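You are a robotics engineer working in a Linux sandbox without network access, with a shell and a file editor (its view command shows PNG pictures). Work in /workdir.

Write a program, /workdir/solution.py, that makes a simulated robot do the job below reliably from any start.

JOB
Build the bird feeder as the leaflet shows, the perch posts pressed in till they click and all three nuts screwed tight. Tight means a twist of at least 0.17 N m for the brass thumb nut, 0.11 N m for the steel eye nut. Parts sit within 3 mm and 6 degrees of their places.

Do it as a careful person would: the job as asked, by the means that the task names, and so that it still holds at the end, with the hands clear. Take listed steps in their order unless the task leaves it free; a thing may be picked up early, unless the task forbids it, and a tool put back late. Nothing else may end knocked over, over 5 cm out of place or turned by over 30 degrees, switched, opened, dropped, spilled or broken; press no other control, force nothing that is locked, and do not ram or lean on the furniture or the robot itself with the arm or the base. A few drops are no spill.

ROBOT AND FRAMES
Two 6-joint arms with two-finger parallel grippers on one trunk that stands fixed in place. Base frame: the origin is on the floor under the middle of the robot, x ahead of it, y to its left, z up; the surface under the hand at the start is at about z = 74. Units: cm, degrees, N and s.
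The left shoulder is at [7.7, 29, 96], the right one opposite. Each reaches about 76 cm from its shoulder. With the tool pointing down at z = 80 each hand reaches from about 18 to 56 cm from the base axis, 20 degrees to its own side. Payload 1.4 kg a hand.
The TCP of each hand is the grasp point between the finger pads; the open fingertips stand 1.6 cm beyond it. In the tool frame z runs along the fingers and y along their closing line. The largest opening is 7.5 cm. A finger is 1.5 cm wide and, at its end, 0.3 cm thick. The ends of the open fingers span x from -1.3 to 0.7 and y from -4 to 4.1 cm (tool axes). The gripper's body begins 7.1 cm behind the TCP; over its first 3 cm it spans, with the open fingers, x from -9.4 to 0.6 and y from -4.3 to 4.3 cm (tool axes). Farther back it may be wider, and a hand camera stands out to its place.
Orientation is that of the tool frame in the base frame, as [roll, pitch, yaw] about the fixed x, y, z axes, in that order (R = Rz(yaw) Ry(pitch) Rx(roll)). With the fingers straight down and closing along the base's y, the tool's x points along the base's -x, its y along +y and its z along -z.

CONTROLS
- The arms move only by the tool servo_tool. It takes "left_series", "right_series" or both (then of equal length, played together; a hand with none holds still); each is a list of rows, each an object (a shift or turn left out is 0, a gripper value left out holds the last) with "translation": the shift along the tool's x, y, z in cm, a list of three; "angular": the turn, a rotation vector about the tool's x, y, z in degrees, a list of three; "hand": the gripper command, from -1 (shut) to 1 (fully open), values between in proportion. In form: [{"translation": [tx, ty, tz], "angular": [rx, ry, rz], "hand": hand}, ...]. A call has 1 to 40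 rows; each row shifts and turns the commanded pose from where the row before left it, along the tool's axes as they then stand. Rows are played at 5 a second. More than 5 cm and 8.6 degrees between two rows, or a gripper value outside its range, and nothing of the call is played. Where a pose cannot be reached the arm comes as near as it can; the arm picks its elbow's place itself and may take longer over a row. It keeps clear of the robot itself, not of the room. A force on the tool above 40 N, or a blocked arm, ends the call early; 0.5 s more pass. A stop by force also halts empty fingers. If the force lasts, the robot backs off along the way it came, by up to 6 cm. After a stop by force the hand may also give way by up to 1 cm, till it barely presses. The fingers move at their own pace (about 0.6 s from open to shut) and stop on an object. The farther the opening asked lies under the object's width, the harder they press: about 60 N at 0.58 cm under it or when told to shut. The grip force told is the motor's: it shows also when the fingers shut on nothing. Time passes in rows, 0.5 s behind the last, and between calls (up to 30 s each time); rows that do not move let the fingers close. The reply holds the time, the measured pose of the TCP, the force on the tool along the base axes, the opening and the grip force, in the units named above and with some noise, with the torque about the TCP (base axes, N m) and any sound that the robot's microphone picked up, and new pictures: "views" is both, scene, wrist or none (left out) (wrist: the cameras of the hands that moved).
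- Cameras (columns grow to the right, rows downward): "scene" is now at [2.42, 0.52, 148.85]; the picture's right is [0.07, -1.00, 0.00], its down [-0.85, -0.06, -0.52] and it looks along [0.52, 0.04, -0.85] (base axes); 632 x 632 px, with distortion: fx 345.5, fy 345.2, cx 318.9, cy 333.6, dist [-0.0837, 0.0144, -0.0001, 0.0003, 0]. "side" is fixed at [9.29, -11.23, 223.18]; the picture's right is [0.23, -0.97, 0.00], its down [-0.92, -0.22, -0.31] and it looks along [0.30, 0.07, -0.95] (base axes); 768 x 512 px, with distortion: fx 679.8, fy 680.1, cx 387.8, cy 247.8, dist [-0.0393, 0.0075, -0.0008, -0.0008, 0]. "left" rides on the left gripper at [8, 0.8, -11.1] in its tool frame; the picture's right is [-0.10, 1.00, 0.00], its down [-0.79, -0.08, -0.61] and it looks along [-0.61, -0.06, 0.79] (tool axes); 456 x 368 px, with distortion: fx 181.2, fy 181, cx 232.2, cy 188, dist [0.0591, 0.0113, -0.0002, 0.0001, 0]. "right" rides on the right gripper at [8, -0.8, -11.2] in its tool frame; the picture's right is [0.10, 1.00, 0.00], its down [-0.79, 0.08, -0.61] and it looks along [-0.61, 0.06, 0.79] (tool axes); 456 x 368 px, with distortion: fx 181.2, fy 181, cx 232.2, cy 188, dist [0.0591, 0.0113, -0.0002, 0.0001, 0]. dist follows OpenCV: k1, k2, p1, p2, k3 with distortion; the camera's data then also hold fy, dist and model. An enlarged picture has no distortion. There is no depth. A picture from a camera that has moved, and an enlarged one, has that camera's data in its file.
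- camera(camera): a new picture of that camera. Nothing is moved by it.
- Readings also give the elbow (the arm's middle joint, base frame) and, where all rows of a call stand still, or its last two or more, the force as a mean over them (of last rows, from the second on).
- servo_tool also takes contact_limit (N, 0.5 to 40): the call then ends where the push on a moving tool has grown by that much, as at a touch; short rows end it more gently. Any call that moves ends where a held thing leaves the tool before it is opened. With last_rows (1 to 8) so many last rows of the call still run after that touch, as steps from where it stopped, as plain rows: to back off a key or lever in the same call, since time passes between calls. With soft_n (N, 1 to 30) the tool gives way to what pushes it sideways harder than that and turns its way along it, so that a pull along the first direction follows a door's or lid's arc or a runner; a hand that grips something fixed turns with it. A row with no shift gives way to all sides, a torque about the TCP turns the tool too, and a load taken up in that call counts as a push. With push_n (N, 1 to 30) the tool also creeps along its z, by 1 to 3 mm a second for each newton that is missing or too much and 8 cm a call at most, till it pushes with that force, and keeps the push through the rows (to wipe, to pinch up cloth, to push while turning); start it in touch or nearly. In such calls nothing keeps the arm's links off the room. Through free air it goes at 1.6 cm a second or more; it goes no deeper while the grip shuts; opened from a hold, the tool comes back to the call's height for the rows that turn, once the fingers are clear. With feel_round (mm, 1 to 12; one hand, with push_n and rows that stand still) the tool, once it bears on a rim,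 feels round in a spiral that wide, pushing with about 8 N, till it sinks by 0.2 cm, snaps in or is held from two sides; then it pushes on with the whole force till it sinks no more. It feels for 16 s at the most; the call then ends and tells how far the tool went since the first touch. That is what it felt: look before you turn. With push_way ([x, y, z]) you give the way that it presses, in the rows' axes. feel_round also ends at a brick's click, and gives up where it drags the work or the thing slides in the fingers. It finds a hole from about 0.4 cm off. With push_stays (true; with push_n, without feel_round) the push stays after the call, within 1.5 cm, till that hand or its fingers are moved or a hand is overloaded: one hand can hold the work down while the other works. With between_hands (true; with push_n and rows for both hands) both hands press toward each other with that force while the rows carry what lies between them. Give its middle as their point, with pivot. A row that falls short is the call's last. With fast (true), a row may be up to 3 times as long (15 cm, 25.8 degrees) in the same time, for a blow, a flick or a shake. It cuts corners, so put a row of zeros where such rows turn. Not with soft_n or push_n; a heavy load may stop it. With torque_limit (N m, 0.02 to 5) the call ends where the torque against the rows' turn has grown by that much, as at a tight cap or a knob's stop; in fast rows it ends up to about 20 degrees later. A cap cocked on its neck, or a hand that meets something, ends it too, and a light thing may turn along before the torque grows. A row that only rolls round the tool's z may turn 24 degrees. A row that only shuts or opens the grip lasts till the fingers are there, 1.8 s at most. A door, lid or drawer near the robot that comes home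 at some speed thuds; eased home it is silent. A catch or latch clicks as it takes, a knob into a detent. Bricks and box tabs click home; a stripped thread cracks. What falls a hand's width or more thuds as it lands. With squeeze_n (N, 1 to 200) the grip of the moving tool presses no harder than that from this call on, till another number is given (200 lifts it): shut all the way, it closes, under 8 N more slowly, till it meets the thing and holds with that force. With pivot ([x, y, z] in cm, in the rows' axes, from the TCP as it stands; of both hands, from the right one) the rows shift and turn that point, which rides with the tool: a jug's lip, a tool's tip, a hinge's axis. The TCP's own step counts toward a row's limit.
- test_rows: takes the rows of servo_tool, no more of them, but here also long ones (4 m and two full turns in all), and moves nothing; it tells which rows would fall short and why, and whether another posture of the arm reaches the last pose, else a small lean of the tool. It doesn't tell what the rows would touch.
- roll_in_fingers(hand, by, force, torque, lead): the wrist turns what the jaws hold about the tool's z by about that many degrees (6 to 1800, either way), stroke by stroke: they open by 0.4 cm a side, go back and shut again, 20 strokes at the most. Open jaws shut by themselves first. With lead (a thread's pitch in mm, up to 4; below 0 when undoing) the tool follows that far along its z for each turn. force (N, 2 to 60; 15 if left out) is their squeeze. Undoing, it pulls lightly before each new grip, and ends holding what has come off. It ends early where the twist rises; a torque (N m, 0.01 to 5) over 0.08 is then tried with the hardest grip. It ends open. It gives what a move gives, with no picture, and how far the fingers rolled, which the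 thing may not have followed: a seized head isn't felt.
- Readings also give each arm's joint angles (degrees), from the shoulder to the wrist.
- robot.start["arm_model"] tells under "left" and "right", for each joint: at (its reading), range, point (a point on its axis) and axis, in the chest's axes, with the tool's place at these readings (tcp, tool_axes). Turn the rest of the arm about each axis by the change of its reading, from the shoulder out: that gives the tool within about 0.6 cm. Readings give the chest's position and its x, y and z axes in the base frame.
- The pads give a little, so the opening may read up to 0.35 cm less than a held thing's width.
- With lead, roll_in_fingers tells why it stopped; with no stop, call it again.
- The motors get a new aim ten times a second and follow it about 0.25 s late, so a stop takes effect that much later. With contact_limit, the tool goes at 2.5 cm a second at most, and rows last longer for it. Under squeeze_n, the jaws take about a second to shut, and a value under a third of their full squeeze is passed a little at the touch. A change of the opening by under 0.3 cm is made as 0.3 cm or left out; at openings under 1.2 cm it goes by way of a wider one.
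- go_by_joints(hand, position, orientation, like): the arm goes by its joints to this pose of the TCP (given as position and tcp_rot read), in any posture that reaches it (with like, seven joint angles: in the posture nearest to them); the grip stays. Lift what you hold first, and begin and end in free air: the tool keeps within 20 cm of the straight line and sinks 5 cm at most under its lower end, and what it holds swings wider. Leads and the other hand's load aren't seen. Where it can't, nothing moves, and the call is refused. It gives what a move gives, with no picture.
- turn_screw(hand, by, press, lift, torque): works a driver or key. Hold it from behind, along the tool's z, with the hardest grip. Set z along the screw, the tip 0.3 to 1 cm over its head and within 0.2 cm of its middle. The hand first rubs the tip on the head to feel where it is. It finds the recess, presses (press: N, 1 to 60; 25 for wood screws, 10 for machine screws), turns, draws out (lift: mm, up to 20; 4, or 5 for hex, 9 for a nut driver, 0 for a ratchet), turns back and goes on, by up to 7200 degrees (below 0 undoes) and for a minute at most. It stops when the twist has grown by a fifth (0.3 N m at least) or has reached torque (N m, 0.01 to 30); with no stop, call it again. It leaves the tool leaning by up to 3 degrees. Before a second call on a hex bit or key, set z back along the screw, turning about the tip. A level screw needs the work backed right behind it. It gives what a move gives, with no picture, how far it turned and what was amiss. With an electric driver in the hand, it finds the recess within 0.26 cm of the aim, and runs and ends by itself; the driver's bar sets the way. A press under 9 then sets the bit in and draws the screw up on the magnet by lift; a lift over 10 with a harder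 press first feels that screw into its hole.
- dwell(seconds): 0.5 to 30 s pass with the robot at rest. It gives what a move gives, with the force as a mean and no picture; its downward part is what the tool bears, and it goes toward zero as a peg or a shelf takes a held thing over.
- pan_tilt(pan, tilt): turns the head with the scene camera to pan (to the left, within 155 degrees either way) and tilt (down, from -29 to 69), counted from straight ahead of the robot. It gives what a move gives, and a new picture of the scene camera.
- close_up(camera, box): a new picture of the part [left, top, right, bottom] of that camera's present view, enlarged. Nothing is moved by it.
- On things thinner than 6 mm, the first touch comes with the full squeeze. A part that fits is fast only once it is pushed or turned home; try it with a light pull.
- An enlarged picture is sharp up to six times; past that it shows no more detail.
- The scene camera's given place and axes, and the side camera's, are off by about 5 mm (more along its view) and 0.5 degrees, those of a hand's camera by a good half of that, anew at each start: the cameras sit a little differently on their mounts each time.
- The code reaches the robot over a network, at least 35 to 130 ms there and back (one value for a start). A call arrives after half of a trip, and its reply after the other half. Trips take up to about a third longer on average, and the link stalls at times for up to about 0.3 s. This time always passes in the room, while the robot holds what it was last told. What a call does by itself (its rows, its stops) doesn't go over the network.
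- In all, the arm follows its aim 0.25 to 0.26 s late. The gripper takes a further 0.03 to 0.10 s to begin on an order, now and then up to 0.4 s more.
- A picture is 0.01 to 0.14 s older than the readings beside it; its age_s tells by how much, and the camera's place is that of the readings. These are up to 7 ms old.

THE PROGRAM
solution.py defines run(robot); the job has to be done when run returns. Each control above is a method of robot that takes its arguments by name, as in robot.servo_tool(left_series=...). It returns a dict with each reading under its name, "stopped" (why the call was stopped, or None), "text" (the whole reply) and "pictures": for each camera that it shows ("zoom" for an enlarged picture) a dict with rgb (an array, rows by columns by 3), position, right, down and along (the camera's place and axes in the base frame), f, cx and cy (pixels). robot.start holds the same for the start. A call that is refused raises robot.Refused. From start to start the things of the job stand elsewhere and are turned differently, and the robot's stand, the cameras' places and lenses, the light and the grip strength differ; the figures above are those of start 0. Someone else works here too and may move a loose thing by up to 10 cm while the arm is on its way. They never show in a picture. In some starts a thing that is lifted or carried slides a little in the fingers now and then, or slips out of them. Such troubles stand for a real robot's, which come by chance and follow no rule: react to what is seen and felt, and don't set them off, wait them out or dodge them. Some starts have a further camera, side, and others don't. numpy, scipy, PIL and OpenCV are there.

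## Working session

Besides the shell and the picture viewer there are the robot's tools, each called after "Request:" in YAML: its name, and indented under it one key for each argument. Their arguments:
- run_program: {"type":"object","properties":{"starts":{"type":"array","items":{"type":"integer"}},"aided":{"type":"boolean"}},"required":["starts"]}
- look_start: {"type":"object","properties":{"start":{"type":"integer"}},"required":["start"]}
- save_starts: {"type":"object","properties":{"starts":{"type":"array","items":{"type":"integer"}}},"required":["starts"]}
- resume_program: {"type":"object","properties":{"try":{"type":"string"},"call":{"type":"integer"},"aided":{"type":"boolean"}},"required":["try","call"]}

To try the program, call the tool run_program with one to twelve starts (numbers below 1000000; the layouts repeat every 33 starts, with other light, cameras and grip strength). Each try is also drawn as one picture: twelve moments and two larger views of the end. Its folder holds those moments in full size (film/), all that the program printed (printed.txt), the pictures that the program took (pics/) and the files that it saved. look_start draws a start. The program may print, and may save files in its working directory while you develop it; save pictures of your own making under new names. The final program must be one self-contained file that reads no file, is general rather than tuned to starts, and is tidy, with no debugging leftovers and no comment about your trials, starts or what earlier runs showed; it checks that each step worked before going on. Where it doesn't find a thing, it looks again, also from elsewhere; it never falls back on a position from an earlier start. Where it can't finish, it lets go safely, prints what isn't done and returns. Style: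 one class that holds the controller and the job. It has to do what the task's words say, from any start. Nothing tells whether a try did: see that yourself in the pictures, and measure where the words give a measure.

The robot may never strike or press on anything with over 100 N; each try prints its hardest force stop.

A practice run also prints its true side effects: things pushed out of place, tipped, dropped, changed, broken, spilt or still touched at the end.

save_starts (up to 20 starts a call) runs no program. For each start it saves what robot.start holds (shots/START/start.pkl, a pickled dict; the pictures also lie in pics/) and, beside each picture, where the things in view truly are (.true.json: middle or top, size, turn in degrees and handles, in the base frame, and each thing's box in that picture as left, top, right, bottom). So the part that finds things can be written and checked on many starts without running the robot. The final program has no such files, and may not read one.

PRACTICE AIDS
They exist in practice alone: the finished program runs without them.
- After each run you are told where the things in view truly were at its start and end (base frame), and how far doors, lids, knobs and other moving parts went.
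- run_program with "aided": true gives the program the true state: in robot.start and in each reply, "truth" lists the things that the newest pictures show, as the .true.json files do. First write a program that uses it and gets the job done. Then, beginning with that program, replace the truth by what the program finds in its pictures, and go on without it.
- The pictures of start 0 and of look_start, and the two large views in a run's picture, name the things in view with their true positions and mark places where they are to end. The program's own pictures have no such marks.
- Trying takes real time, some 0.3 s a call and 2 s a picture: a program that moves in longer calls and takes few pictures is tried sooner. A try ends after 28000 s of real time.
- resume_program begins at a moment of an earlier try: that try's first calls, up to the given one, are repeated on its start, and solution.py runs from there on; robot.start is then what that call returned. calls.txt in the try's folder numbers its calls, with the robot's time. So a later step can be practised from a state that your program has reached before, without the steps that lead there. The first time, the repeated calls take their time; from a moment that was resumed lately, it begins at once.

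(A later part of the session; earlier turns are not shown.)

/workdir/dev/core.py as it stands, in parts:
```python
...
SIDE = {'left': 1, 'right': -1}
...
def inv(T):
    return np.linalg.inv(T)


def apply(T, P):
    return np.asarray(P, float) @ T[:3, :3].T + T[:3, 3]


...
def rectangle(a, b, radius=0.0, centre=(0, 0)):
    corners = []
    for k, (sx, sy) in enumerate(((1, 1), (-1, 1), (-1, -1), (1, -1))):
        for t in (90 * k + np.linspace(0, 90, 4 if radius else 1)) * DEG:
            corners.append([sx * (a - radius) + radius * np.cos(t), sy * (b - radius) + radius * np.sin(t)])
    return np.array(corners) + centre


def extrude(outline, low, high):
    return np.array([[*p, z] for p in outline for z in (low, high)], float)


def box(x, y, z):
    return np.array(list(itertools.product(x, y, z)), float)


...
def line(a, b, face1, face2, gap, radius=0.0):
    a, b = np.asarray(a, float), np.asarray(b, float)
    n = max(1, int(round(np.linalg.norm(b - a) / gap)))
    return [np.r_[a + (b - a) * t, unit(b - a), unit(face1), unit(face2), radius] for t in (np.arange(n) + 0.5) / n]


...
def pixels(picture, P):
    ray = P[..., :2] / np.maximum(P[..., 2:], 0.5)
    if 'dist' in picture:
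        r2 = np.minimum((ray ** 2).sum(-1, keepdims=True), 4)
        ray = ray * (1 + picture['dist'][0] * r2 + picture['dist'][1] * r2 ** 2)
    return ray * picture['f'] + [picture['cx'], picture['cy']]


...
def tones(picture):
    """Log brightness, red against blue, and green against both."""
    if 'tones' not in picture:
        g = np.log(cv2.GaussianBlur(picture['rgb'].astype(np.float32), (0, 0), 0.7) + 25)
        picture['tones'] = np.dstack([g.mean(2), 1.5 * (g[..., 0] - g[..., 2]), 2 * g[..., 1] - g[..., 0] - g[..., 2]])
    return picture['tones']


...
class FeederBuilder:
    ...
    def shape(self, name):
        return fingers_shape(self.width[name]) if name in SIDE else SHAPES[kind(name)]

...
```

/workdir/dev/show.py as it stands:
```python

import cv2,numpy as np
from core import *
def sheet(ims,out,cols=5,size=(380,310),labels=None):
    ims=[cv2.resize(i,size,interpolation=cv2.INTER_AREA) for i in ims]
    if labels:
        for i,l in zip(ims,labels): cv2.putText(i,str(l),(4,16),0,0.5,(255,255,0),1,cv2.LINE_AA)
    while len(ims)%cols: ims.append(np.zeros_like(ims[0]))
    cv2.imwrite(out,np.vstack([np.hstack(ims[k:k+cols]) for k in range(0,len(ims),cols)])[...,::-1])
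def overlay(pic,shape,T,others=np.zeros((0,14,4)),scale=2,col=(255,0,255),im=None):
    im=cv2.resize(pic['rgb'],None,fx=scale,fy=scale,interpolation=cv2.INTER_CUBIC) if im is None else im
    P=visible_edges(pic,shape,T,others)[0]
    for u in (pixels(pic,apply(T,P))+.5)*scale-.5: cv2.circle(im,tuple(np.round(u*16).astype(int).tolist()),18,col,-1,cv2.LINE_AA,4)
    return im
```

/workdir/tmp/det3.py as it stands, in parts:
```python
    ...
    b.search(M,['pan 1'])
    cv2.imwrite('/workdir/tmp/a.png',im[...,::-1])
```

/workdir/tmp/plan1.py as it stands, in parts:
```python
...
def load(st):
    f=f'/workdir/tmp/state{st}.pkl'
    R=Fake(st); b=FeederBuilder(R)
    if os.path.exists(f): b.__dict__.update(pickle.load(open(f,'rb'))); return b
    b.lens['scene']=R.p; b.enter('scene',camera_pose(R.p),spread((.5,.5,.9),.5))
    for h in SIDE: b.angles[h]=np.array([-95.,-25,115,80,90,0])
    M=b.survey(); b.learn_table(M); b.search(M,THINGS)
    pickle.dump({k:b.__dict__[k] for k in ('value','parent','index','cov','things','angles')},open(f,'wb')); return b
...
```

```bash
cd /workdir; cat src/25_find.py src/35_search.py; nproc; free -g
```

```text
# ---------------------------------------------------------------- finding shapes in pictures

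def endless(picture):
    """A picture's camera without the picture's borders."""
    return dict(f=picture['f'], rgb=np.broadcast_to(0, (40000, 40000, 3)), cx=20000, cy=20000)


def mosaic(whole, tiles):
    """Pastes enlarged pictures over one that was taken from the same place and shows them all."""
    f = min(tile['f'] for tile in tiles)
    k = f / whole['f']
    size = tuple(int(n * k) for n in whole['rgb'].shape[1::-1])
    joined = dict(rgb=np.zeros(size[::-1] + (3,), np.uint8), f=f, cx=k * whole['cx'], cy=k * whole['cy'], camera=whole['camera'])
    for t in [whole] + tiles:
        k = f / t['f']
        M = np.array([[k, 0, joined['cx'] - k * t['cx']], [0, k, joined['cy'] - k * t['cy']]])
        cv2.warpAffine(t['rgb'], M, size, joined['rgb'], cv2.INTER_LINEAR, cv2.BORDER_REPLICATE if t is whole else cv2.BORDER_TRANSPARENT)
    return joined


def ground(picture, view, uv, z):
    """Where the rays of some pixels meet a level plane; `view` is the camera's pose."""
    uv = np.asarray(uv, float)
    ray = np.concatenate([(uv - [picture['cx'], picture['cy']]) / picture['f'], np.ones(uv.shape[:-1] + (1,))], -1)
    ray = ray @ view[:3, :3].T
    return view[:3, 3] + ray * (z - view[2, 3]) / np.minimum(ray[..., 2:], -1e-3)


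def likeness(relative_tones, colour):
    mean, deviation = np.array(COLOURS[colour], np.float32)
    return np.exp(-0.125 * (((relative_tones - mean) / deviation) ** 2).sum(-1) ** 2)


def standing_out(picture, scale):
    """Where a picture (`scale` pixels to the cm) has sharp edges or is brighter than its surroundings."""
    bright = tones(picture)[..., 0]
    coarse = cv2.resize(bright, None, fx=2 / scale, fy=2 / scale, interpolation=cv2.INTER_AREA)
    round_about = cv2.medianBlur(np.uint8(80 * (coarse - 3)), 21) / np.float32(80) + 3
    sharp = np.abs(bright - cv2.GaussianBlur(bright, (0, 0), 0.15 * scale)) > 0.07
    found = cv2.medianBlur(np.uint8(sharp | (bright > cv2.resize(round_about, bright.shape[::-1]) + 0.17)), 3)
    return cv2.morphologyEx(found, cv2.MORPH_CLOSE, np.ones((int(0.7 * scale) | 1,) * 2, np.uint8))


def blot(mask, picture, P, value=0, grow=0):
    """Paints the outline of some points (camera frame) into a mask."""
    if (P[:, 2] > 1).any():
        outline = cv2.convexHull(np.clip(pixels(picture, P), -9000, 9000).astype(np.int32))
        cv2.fillConvexPoly(mask, outline, value)
        cv2.polylines(mask, [outline], True, value, 1 + 2 * int(grow))


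def patches(mask, join):
    """Area and box (left, top, right, bottom) of a mask's patches, the largest first."""
    joined = cv2.dilate(mask.astype(np.uint8), np.ones((2 * join + 1,) * 2, np.uint8))
    count, labels, stats, _ = cv2.connectedComponentsWithStats(joined)
    areas = np.bincount(labels[mask], minlength=count)
    return [(areas[k], np.r_[stats[k, :2], stats[k, :2] + stats[k, 2:4]]) for k in 1 + np.argsort(-areas[1:])]


def match_shape(picture, view, shape, rest_poses, window, like, free):
    """Tries a shape at all headings and places in a window.  Gives (score, pose in the room), the best first."""
    middle = ground(picture, view, (window[:2] + window[2:]) / 2, TABLE + apply(rest_poses[0], shape['middle'])[2])
    scale = picture['f'] / apply(inv(view), middle)[2]
    radius = scale * np.linalg.norm(shape['size']) / 2
    level = int(np.clip(2 ** np.round(np.log2(radius ** 0.5 / 2.6)), 1, 8))
    pad = int(1.5 * radius / level) + 3
    low, high = (window[:2] // level).astype(int), (window[2:] // level).astype(int) + 1

    def cut(image, outside):
        image = np.pad(image[max(low[1] - pad, 0):high[1] + pad, max(low[0] - pad, 0):high[0] + pad],
                       [(max(pad - low[1], 0), 2 * pad), (max(pad - low[0], 0), 2 * pad)], constant_values=outside)
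        return np.lib.stride_tricks.sliding_window_view(image, (high - low)[::-1])

    def small(image):
        return cv2.resize(image.astype(np.float32), None, fx=1 / level, fy=1 / level, interpolation=cv2.INTER_AREA)

    known = small(free)
    edges = [cut(m * known + 0.25 * (1 - known), 0.25) for m in edge_maps(picture, level)]
    colour = cut(small(like) * known + 0.4 * (1 - known), 0.4)
    centre, found = pixels(picture, apply(inv(view), middle)), []
    for rest in rest_poses:
        upright = np.hypot(*rest[2, :2]) < 0.01
        span = shape['headings'] if upright else 360
        for yaw in np.linspace(-span / 2, span / 2, int(np.ceil(span * DEG * radius / (2.0 * level))), endpoint=False):
            T = shift(middle[0], middle[1], TABLE) @ turn(2, yaw) @ rest
            P, normals, outline, _ = visible_edges(endless(picture), shape, inv(view) @ T, NOTHING)
            if outline.sum() < 12:
                continue
            some = np.unique(np.linspace(0, len(P) - 1, 110).astype(int))
            at = (pixels(picture, apply(inv(view) @ T, P[some])) - centre) / level + pad
            normals, outline = normals[some], outline[some]
            ways = np.round(np.arctan2(normals[:, 1], normals[:, 0]) * 8 / np.pi).astype(int) % 8
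            score = sum(edges[w][v, u] for w, (u, v) in zip(ways, np.clip(np.round(at), 0, 2 * pad).astype(int))) / len(some)
            inside = (at - 1.3 * normals - pad) * np.resize([1, 1, 0.5], len(at))[:, None] + pad
            for points, weight in ((inside, 0.4), (at + 2.5 * normals, -0.2)):
                points = np.clip(np.round(points[outline][::2]), 0, 2 * pad).astype(int)
                score += weight * sum(colour[v, u] for u, v in points) / len(points)
            best = np.unravel_index(score.argmax(), score.shape)
            place = ground(picture, view, (low + best[::-1] + 0.5) * level - 0.5, middle[2])
            found.append((score[best], shift(*(place - middle)) @ T))
    return sorted(found, key=lambda f: -f[0])

    # ------------------------------------------------------------ finding things

    def learn_table(self, picture):
        """Notes how the table looks to a camera."""
        on_table = np.zeros(picture['rgb'].shape[:2], np.uint8)
        blot(on_table, picture, apply(inv(self.pose(self.eye(picture['camera']))), box((28, 66), (-48, 48), (TABLE,))), 1)
        seen = tones(picture)[on_table > 0][::7]
        seen = seen[seen[:, 0] > np.percentile(seen[:, 0], 85) - 0.5]
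        tone = np.median(seen, 0)
        for _ in range(4):
            tone = np.median(seen[np.argsort(np.abs(seen - tone)[:, 1:].sum(1))[:len(seen) // 2]], 0)
        self.table_tone[picture['camera']] = tone

    def learn_extent(self, picture):
        """Notes the usable part of the table: what the things span, and what is seen to be bare in front of them."""
        outline = np.vstack([self.footprint(n, self.pose(n)) for n in self.things])
        ahead = np.arange(max(outline[..., 0].min(), 20), 18, -1.0)
        uv = pixels(picture, apply(inv(self.pose('scene')), box(ahead, range(-36, 37, 4), (TABLE,))))
        off = sample(tones(picture), uv.reshape(len(ahead), -1, 2)) - self.table_tone['scene']
        bare = (np.abs(off) < [0.35, 0.1, 0.06]).all(2).mean(1) > 0.8
        edge = ahead[np.argmin(np.r_[bare[:-1], False])] + 2
        front = np.float32([[[edge, -36]], [[edge, 36]]])[:2 * (edge < ahead[0])]
        self.table = cv2.convexHull(np.vstack([outline, front]))

    def unexplained(self, picture, things):
        """A mask of what the robot and some known things do not hide."""
        view = inv(self.pose(self.eye(picture['camera'])))
        mask = np.ones(picture['rgb'].shape[:2], np.uint8)
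        blot(mask, picture, apply(view, PLATE), 0, 4)
        for name in things:
            T = view @ self.pose(name)
            for piece in self.shape(name)['pieces']:
                blot(mask, picture, apply(T, piece), 0, 1 + 0.3 * picture['f'] / max(T[2, 3], 10))
        for h in SIDE:
            F = self.true_links(h)
            bodies = [apply(F[k], corners) for k, corners in ARM_BOXES if h != picture['camera']]
            for s in (1, -1):
                bodies.append(apply(F[6] @ shift(0, s * self.width[h] / 2, 0), FINGER_CORNERS * [1, s, 1]))
            for corners in bodies:
                blot(mask, picture, apply(view, corners), 0, 4)
        return mask > 0

    def search(self, picture, names, any_way_up=False, on_floor=False):
        """Looks in a picture for those of the named things whose place is not known: on the table, or
        else on the feeder's floor."""
        camera, view = picture['camera'], self.pose(self.eye(picture['camera']))
        relative = tones(picture) - self.table_tone[camera]
        striking = standing_out(picture, picture['f'] / (1.2 * (view[2, 3] - TABLE)))
        in_area = np.zeros(relative.shape[:2], np.uint8)
        blot(in_area, picture, apply(inv(view), apply(self.pose('floor'), SHAPES['floor']['corners']) if on_floor else AREA), 1)
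        likes, matches = {}, {}
        for name in [n for n in names if n not in self.things]:
            shape, colour = self.shape(name), self.shape(name)['colour']
            if colour not in likes:
                likes[colour] = likeness(relative, colour) * (striking if colour in ('steel', 'paper') else 1)
            like, free = likes[colour], self.unexplained(picture, [n for n in self.things if n != 'floor' or not on_floor])
            places = [T for T in self.slots(name) if name == 'rack' or
                      sample(like, pixels(picture, apply(inv(view) @ T, shape['edges'][None, :, :3]))).mean() > 0.1]
            if any(self.confirm(name, camera, [T], 0.25, 1.5, 0.4) for T in places) or (kind(name) == 'pane' and not any_way_up):
                continue
            ways = rests(name)[:None if any_way_up or kind(name) == 'post' else 1]
            if on_floor:
                ways = [shift(0, 0, SHAPES['floor']['size'][2]) @ T for T in ways]
            elif kind(name) == 'end' and not any_way_up:
                ways = [shift(0, 0, HOLLOW['rack']) @ T for T in ways]
            keys = []
            for area, window in patches(free & (in_area > 0) & (like > 0.4), 3)[:10]:
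                scale = picture['f'] / apply(inv(view), ground(picture, view, (window[:2] + window[2:]) / 2, TABLE))[2]
                if area > 0.05 * np.prod(np.sort(shape['size'])[1:]) * scale ** 2:
                    key = (kind(name),) + tuple(window)
                    if key not in matches:
                        matches[key] = match_shape(picture, view, shape, ways, window, like, free)
                    keys += [key] if matches[key] and matches[key][0][0] > 0.45 else []
            for key in sorted(keys, key=lambda key: -matches[key][0][0])[:3]:
                poses, best = [], matches[key][0][0]
                for score, T in matches.pop(key):
                    if score > best - 0.15 and all(self.differ(name, T, other) for other in poses):
                        poses.append(T)
                matches[key] = []
                if self.confirm(name, camera, poses[:4], 0.25 + 0.02 * shape['size'].max(), 4, 0.66 - 0.3 * best):
                    break

    def differ(self, name, A, B):
        far, turned = apart(A, B)
        return far > 0.8 or turned > 20

    def slots(self, name):
        """Free places in the rack or holder where a thing may stand."""
        if name == 'rack':
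            return [self.pose(n) @ inv(SLOTS['end'][0]) for n in self.things if kind(n) == 'end']
        stand = STANDS.get(kind(name))
        places = [self.pose(stand) @ T for T in SLOTS[kind(name)]] if stand in self.things else []
        return [T for T in places if not self.taken(name, T)]

    def taken(self, name, T):
        middle = apply(T, self.shape(name)['middle'])
        return any(np.linalg.norm(apply(self.pose(n), self.shape(n)['middle']) - middle) < 1.5 for n in self.things)

    def settle_in_stands(self):
        """Ties what stands in a slot to its rack or holder."""
        for name in self.things:
            stand = STANDS.get(kind(name))
            if stand in self.things and self.parent[name] is None:
                for slot in SLOTS[kind(name)]:
                    T = self.nearest_alike(name, self.pose(stand) @ slot, self.pose(name))
                    far, turned = apart(T, self.pose(name))
                    if far < 1.5 and turned < 10:
                        self.loosen(name, spread((0, 0, 0.3), 1))
                        self.attach(name, stand)
                        self.measure(name, stand, inv(self.pose(stand)) @ T, spread((0.15, 0.15, 0.03), 1.5))

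    def nearest_alike(self, name, T, near):
        """Of the poses in which a thing looks as it does at T, the one nearest to another."""
        R = T[:3, :3].T @ near[:3, :3]
        yaw = heading((R[0, 0] + R[1, 1], R[1, 0] - R[0, 1]))
        span = self.shape(name)['headings']
        return T @ turn(2, yaw if kind(name) in ROUND else span * round(yaw / span))

    def confirm(self, name, camera, poses, place, yaw, needed):
        """Takes a close look at some poses that a thing may have, and enters the best if it fits."""
        shape = self.shape(name)
        picture = self.zoom(camera, apply(poses[0], shape['corners']), 1.5)
        if picture is None:
            return False
        fits = [self.fit(picture, name, T, level_spread(T, shape['middle'], place, yaw)) for T in poses]
        scores = [f['score'] + 0.15 * (f['colour'] - 0.6) - 0.3 * (1 - f['part']) ** 2 for f in fits]
        best = int(np.argmax(scores))
        found = fits[best]
        self.note('confirm', name, np.round(scores, 2), 'needs %.2f colour %.2f part %.2f' % (needed, found['colour'], found['part']))
        if scores[best] < max(needed, 0.38) or found['part'] < 0.25 or found['colour'] < 0.15 or self.taken(name, poses[best]):
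            return False
        self.enter(name, poses[best], level_spread(poses[best], shape['middle'], 2, 15))
        self.things.append(name)
        self.accept(picture, name, found)
        self.settle_in_stands()
        for k, u in enumerate((7.4, -7.4) if name == 'floor' and 'rod 1' not in self.things else ()):
            self.things.append(f'rod {k + 1}')
            self.seated(f'rod {k + 1}', shift(u, 0, 0), spread((0.02, 0.02, 0.03), 0.05))
        return True

    def seated(self, name, place, play):
        self.seat[name] = place
        self.enter(name, place, play, 'floor')

    def survey(self):
        """One sharp picture of the whole work area from the head."""
        tiles = [self.zoom('scene', box(x, y, (TABLE,))) for x in ((16, 46), (46, 88)) for y in ((-58, -20), (-20, 20), (20, 58))]
        return mosaic(self.zoom('scene', np.vstack([AREA, [[92, 0, 102]]])), tiles)

    def forget(self, name):
        self.things.remove(name)
        self.seat.pop(name, None)
        self.fast.discard(name)
        self.enter(name, self.pose(name), spread(1, 1))

    def take_stock(self):
        """Parks the arms, checks from the head that things are where they were, and looks for the others."""
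        for hand in SIDE:
            self.park(hand)
        picture = self.survey()
        for name in [n for n in self.things if kind(n) not in ('rod', 'leaflet') and self.parent[n] not in SIDE]:
            if name in HOLLOW:
                self.follow(name)
            elif self.refit(picture, name) is False and self.inspect('scene', name) is False:
                self.forget(name)
        self.search_thoroughly(picture, THINGS)
        self.note('survey', picture)

    def search_thoroughly(self, picture, names):
        """Searches for things as they are laid out, and for those that were lost also as they may have fallen."""
        self.search(picture, names)
        for on_floor in (False, True):
            lost = [n for n in names if n in self.value and n not in self.things]
            if lost and 'floor' in self.things:
                self.search(picture, lost, True, on_floor)

    def table_points(self):
        """Points just over the bare table, and which of them the head cannot see well."""
        P = box(range(17, 82, 2), range(-54, 55, 2), (TABLE + 0.7,))
        for name in [n for n in self.things if self.parent[n] is None]:
            P = P[gaps_between(P[:, None, :2], self.footprint(name, self.pose(name))[:, 0]) > 0.7]
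        view = inv(self.pose('scene'))
        solids = [moved_solids(view @ self.pose(n), self.shape(n)['solids'], 0.4) for n in self.things if self.parent[n] not in SIDE]
        return P, hidden(apply(view, P), np.concatenate(solids + [moved_solids(view, PLATE_SOLID, 1.0)]))

    def viewpoints(self, points):
        """Postures for a look with a hand's camera, as (hand, joint readings, which of some points it sees)."""
        obstacles, found = self.obstacles(), []
        for hand, s in SIDE.items():
            T = np.array([shift(6, 30 * s, z) @ turn(2, -s * swing) @ shift(out) @ turn(1, 180 - lean) @ turn(2, roll)
                          for z, swing, out, lean, roll in itertools.product(
                              (96, 104), range(-30, 81, 15), (24, 34, 44, 54, 62), (0, 25, 50), (0, 70, -70))])
            T = T[joint_room(self.angles_for(hand, T)) > 5]
            for tool in T[np.minimum(*self.clearances(hand, T, 7.5, obstacles)) > 2.5] if not self.held(hand) else []:
                view = inv(tool @ self.value[hand + ' eye'])
                P = apply(view, points)
                seen = (np.abs(P[:, 0]) < 0.9 * P[:, 2]) & (np.abs(P[:, 1] + 0.25 * P[:, 2]) < 0.55 * P[:, 2])
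                seen &= np.linalg.norm(P, axis=1) < 40
                if seen.any():
                    solids = [moved_solids(view, np.array([o[2] for o in obstacles]), 0.3), moved_solids(view @ tool, gripper_solids(7.5), 0.3)]
                    seen[seen] = ~hidden(P[seen], np.concatenate(solids))
                    found.append((hand, self.angles_for(hand, tool), seen))
        return found

    def hunt(self, names):
        """Looks for one of some things: from the head, then with the hands, first where the head cannot see."""
        self.take_stock()
        points, blind = self.table_points()
        worth, views = np.where(blind, 1, 0.03), []
        for _ in range(14):
            if any(n in self.things for n in names):
                return
            views = views or self.viewpoints(points)
            hand, q, seen = max(views, key=lambda view: worth[view[2]].sum())
            self.park(OTHER[hand])
            self.go(hand, q, 7.5)
            self.look_around(hand)
            best = points[seen & (worth >= 0.5 * worth[seen].max())]
            for side in (best[best[:, 1] <= np.median(best[:, 1])], best[best[:, 1] > np.median(best[:, 1])]):
                picture = self.zoom(hand, side, 4)
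                if picture is not None:
                    self.search_thoroughly(picture, THINGS)
                    self.note('hunted', picture)
            worth[seen] *= 0.01
        raise Trouble(f'no {kind(names[0])} is to be seen')
2
               total        used        free      shared  buff/cache   available
Mem:               3           0           3           0           0           3
Swap:              0           0           0
```

```bash
cd /workdir; cat > tmp/arm1.py <<'E'
import sys; sys.path.insert(0,'dev')
from core import *
from show import sheet
import pickle
D=pickle.load(open('runs/027_start10/arm.pkl','rb'))
print(len(D),D[0]['pic']['rgb'].shape,D[0]['pic']['f'],D[0].keys())
sheet([d['pic']['rgb'].copy() for d in D],'tmp/a.jpg',8,(200,200),list(range(len(D))))
E
python3 tmp/arm1.py
```

```text
37 (632, 632, 3) 428.4 dict_keys(['pic', 'view', 'F', 'width'])
```

View /workdir/tmp/a.jpg

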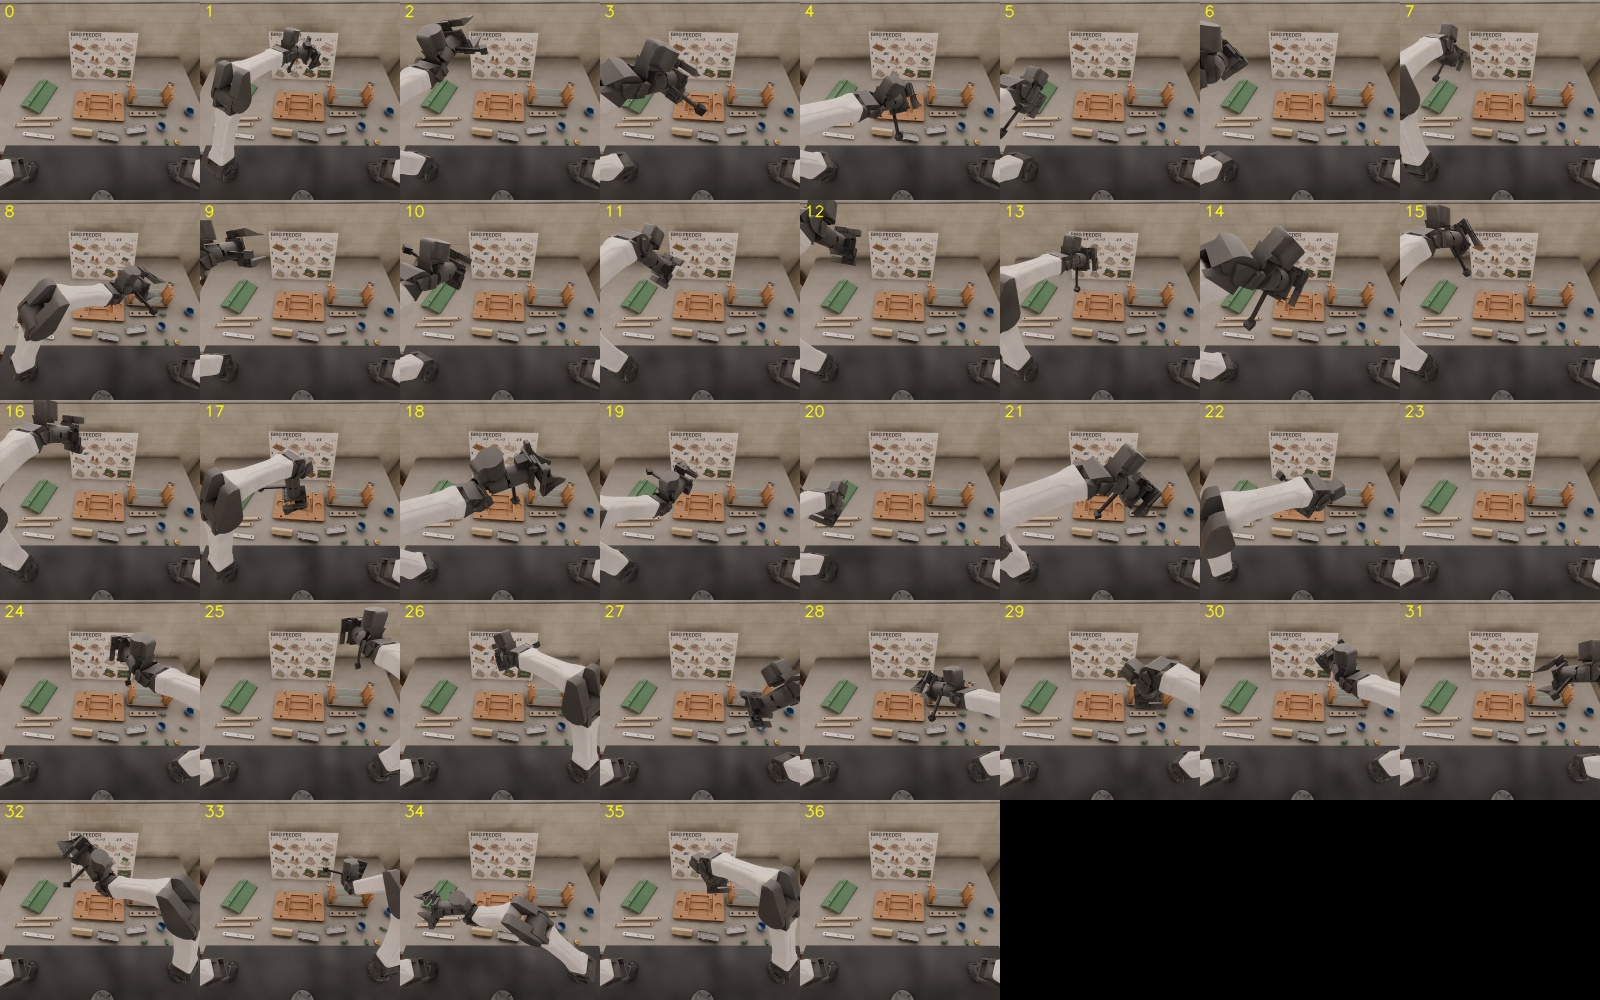

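```bash
cd /workdir; cat > tmp/arm2.py <<'E'
import sys; sys.path.insert(0,'dev')
from core import *
from show import sheet
import pickle
D=pickle.load(open('runs/027_start10/arm.pkl','rb'))
def T(d): return tones(dict(d['pic']))
bg=T(D[0]); masks=[]
for k,d in enumerate(D):
    t=T(d)-bg; t-=np.median(t.reshape(-1,3),0)
    fg=(np.abs(t[...,0])>0.3)|(np.abs(t[...,1])>0.09)|(t[...,0]>0.15)
    fg=cv2.morphologyEx(cv2.medianBlur(np.uint8(fg),3),cv2.MORPH_CLOSE,np.ones((5,5),np.uint8))
    fg[455:]|=np.uint8(np.abs(t[455:,:,0])<0.6)  # dark plate: unknown
    masks.append(fg)
sheet([np.dstack([m*255]*3) for m in masks[1:17]],'tmp/b.jpg',8,(200,200))
out={}
rng={1:((-9,9),(-8,8),(-6,34)),2:((-13,7),(-8,8),(-8,31)),3:((-12,7),(-8,8),(-7,15)),4:((-8,8),(-8,8),(-6,9)),6:((-12,12),(-7,7),(-22,-6))}
rows_=[]
for L,r in rng.items():
    ax=[np.arange(a,b,0.4) for a,b in r]; G=np.stack(np.meshgrid(*ax,indexing='ij'),-1); P=G.reshape(-1,3)
    bad=np.zeros(len(P)); seen=np.zeros(len(P))
    for k,d in enumerate(D):
        if k in(0,23,36): continue
        h='left' if k<23 else 'right'
        C=apply(inv(d['view'])@d['F'][h][L],P); uv=np.round(pixels(d['pic'],C)).astype(int)
        ok=(uv>=0).all(1)&(uv<632).all(1)&(C[:,2]>3)
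        seen+=ok; bad[ok]+=masks[k][uv[ok,1],uv[ok,0]]==0
    occ=((bad<2)&(seen>4)).reshape(G.shape[:3]); out[L]=G[occ]
    ims=[]
    for a,(i,j) in((1,(2,0)),(0,(2,1))):
        im=np.full((240,560,3),255,np.uint8); m=occ.sum(a)
        for u in range(m.shape[0]):
            for v in range(m.shape[1]):
                if m[u,v]: x=int((ax[2][v]-r[2][0])*12)+20; y=int((ax[j][u]-r[j][0])*9)+5; im[y:y+4,x:x+5]=max(0,200-8*m[u,v])
        for z in range(int(np.ceil(r[2][0]/2)*2),int(r[2][1]),2): x=int((z-r[2][0])*12)+20; cv2.line(im,(x,0),(x,225),(255,150,150),1); cv2.putText(im,str(z),(x-8,236),0,.33,(0,0,0))
        for w in range(int(np.ceil(r[j][0]/2)*2),int(r[j][1]),2): y=int((w-r[j][0])*9)+5; cv2.line(im,(20,y),(560,y),(150,150,255),1); cv2.putText(im,str(w),(0,y+3),0,.33,(0,0,0))
        cv2.putText(im,'L%d %s'%(L,'xyz'[j]),(500,20),0,.5,(0,0,0)); ims.append(im)
    rows_.append(np.hstack(ims))
cv2.imwrite('tmp/a.png',np.vstack(rows_)); pickle.dump((out,masks),open('tmp/carved.pkl','wb'))
E
python3 tmp/arm2.py
```

```text
(no output)
```

View /workdir/tmp/a.png

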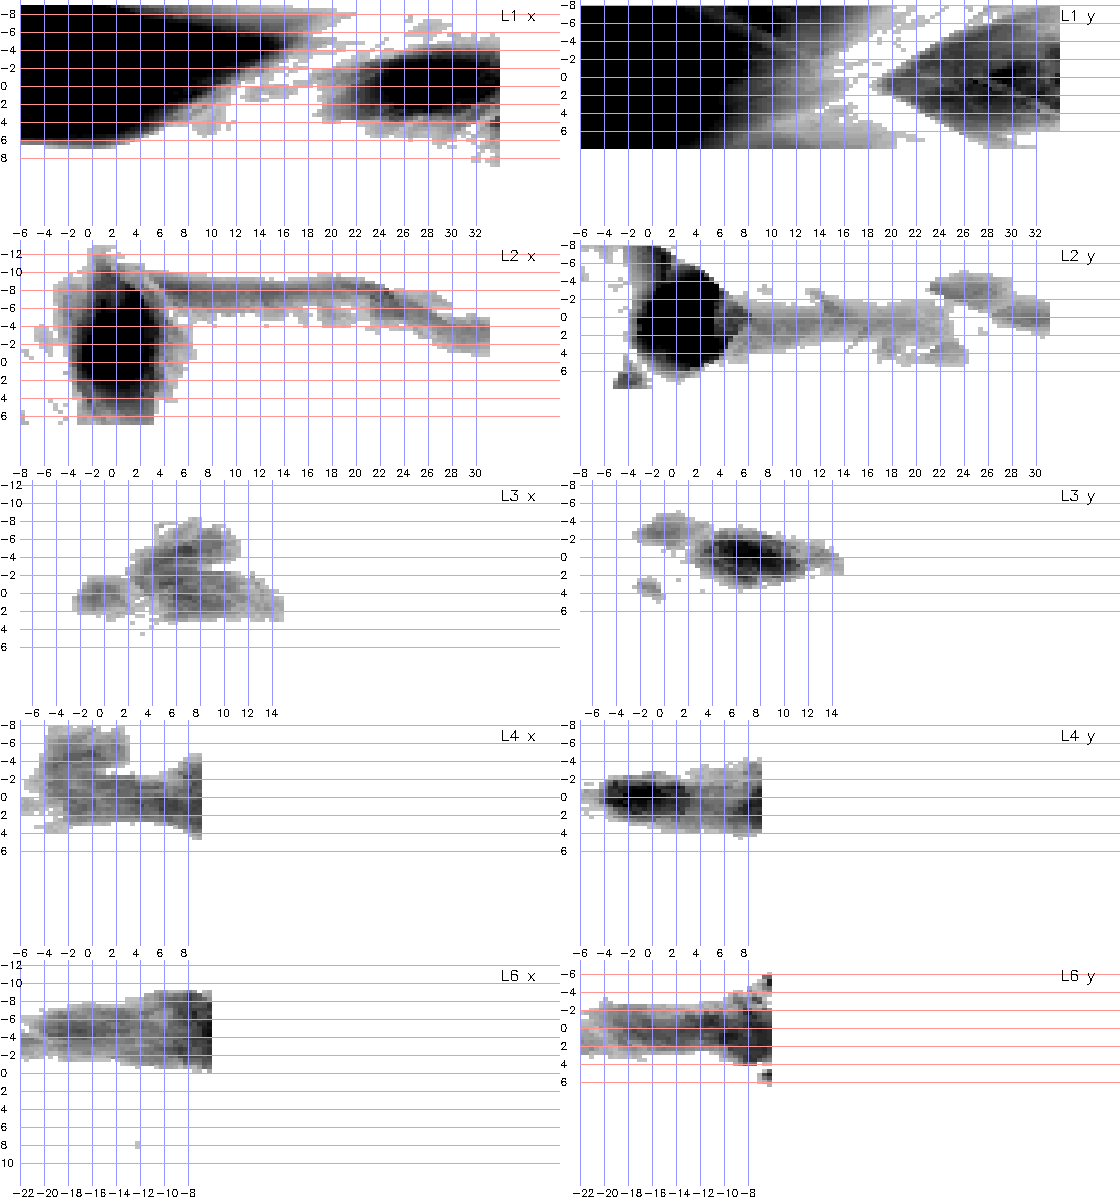

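```bash
cd /workdir; cat > tmp/arm3.py <<'E'
import sys; sys.path.insert(0,'dev')
from core import *
from show import sheet
import pickle
D=pickle.load(open('runs/027_start10/arm.pkl','rb'))
def oct_(x,y,z,r=1.2): return extrude(rectangle((x[1]-x[0])/2,(y[1]-y[0])/2,r,((x[0]+x[1])/2,(y[0]+y[1])/2))[np.arange(16)%4%3==0],*z)
def pieces(s): return [(1,oct_((-3,3),(-3.6,3.6),(0,24))),
  (1,oct_((-3.5,3.5),(-4.4,4.4),(21,29.5))),
  (2,oct_((-8.5,0),(-4.0,4.0),(-3,5))),
  (2,oct_((-8.8,-3.2),(-3.2,3.2),(3,21))),
  (2,oct_((-8.8,-3.2),(-3.8,3.8),(19,27))),
  (3,oct_((-8,-2),(-3,3),(3,10.5))),
  (3,oct_((-3,3),(-3,3),(-2,10))),
  (6,oct_((-7.4,-1.4),(-3,3),(-17,-8.5),1.7)),
  (6,np.array([(x,s*0.065*(x+4.4)+a,-12.3+b) for x in (-2,8) for a in(-.45,.45) for b in(-.45,.45)])),
  (6,box((7.5,9.8),(s*.85-1.1,s*.85+1.1),(-13.1,-10.8)))]
ims=[]
for k in map(int,sys.argv[1:]):
    d=D[k]; h='left' if k<23 else 'right'; im=cv2.resize(np.uint8(255*(d['pic']['rgb']/255.)**0.7),None,fx=1.25,fy=1.25)
    for L,P in pieces(SIDE[h]):
        uv=pixels(d['pic'],apply(inv(d['view'])@d['F'][h][L],P))*1.25
        cv2.polylines(im,[cv2.convexHull(uv.astype(np.int32))],True,{1:(255,0,0),2:(0,255,0),3:(0,255,255),6:(255,0,255)}[L],1,cv2.LINE_AA)
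    ims.append(im[40:620,:560] if h=='left' else im[40:620,230:])
sheet(ims,'tmp/a.jpg',3,(520,540),sys.argv[1:])
E
python3 tmp/arm3.py 1 4 8 17 21 26
```

```text
(no output)
```

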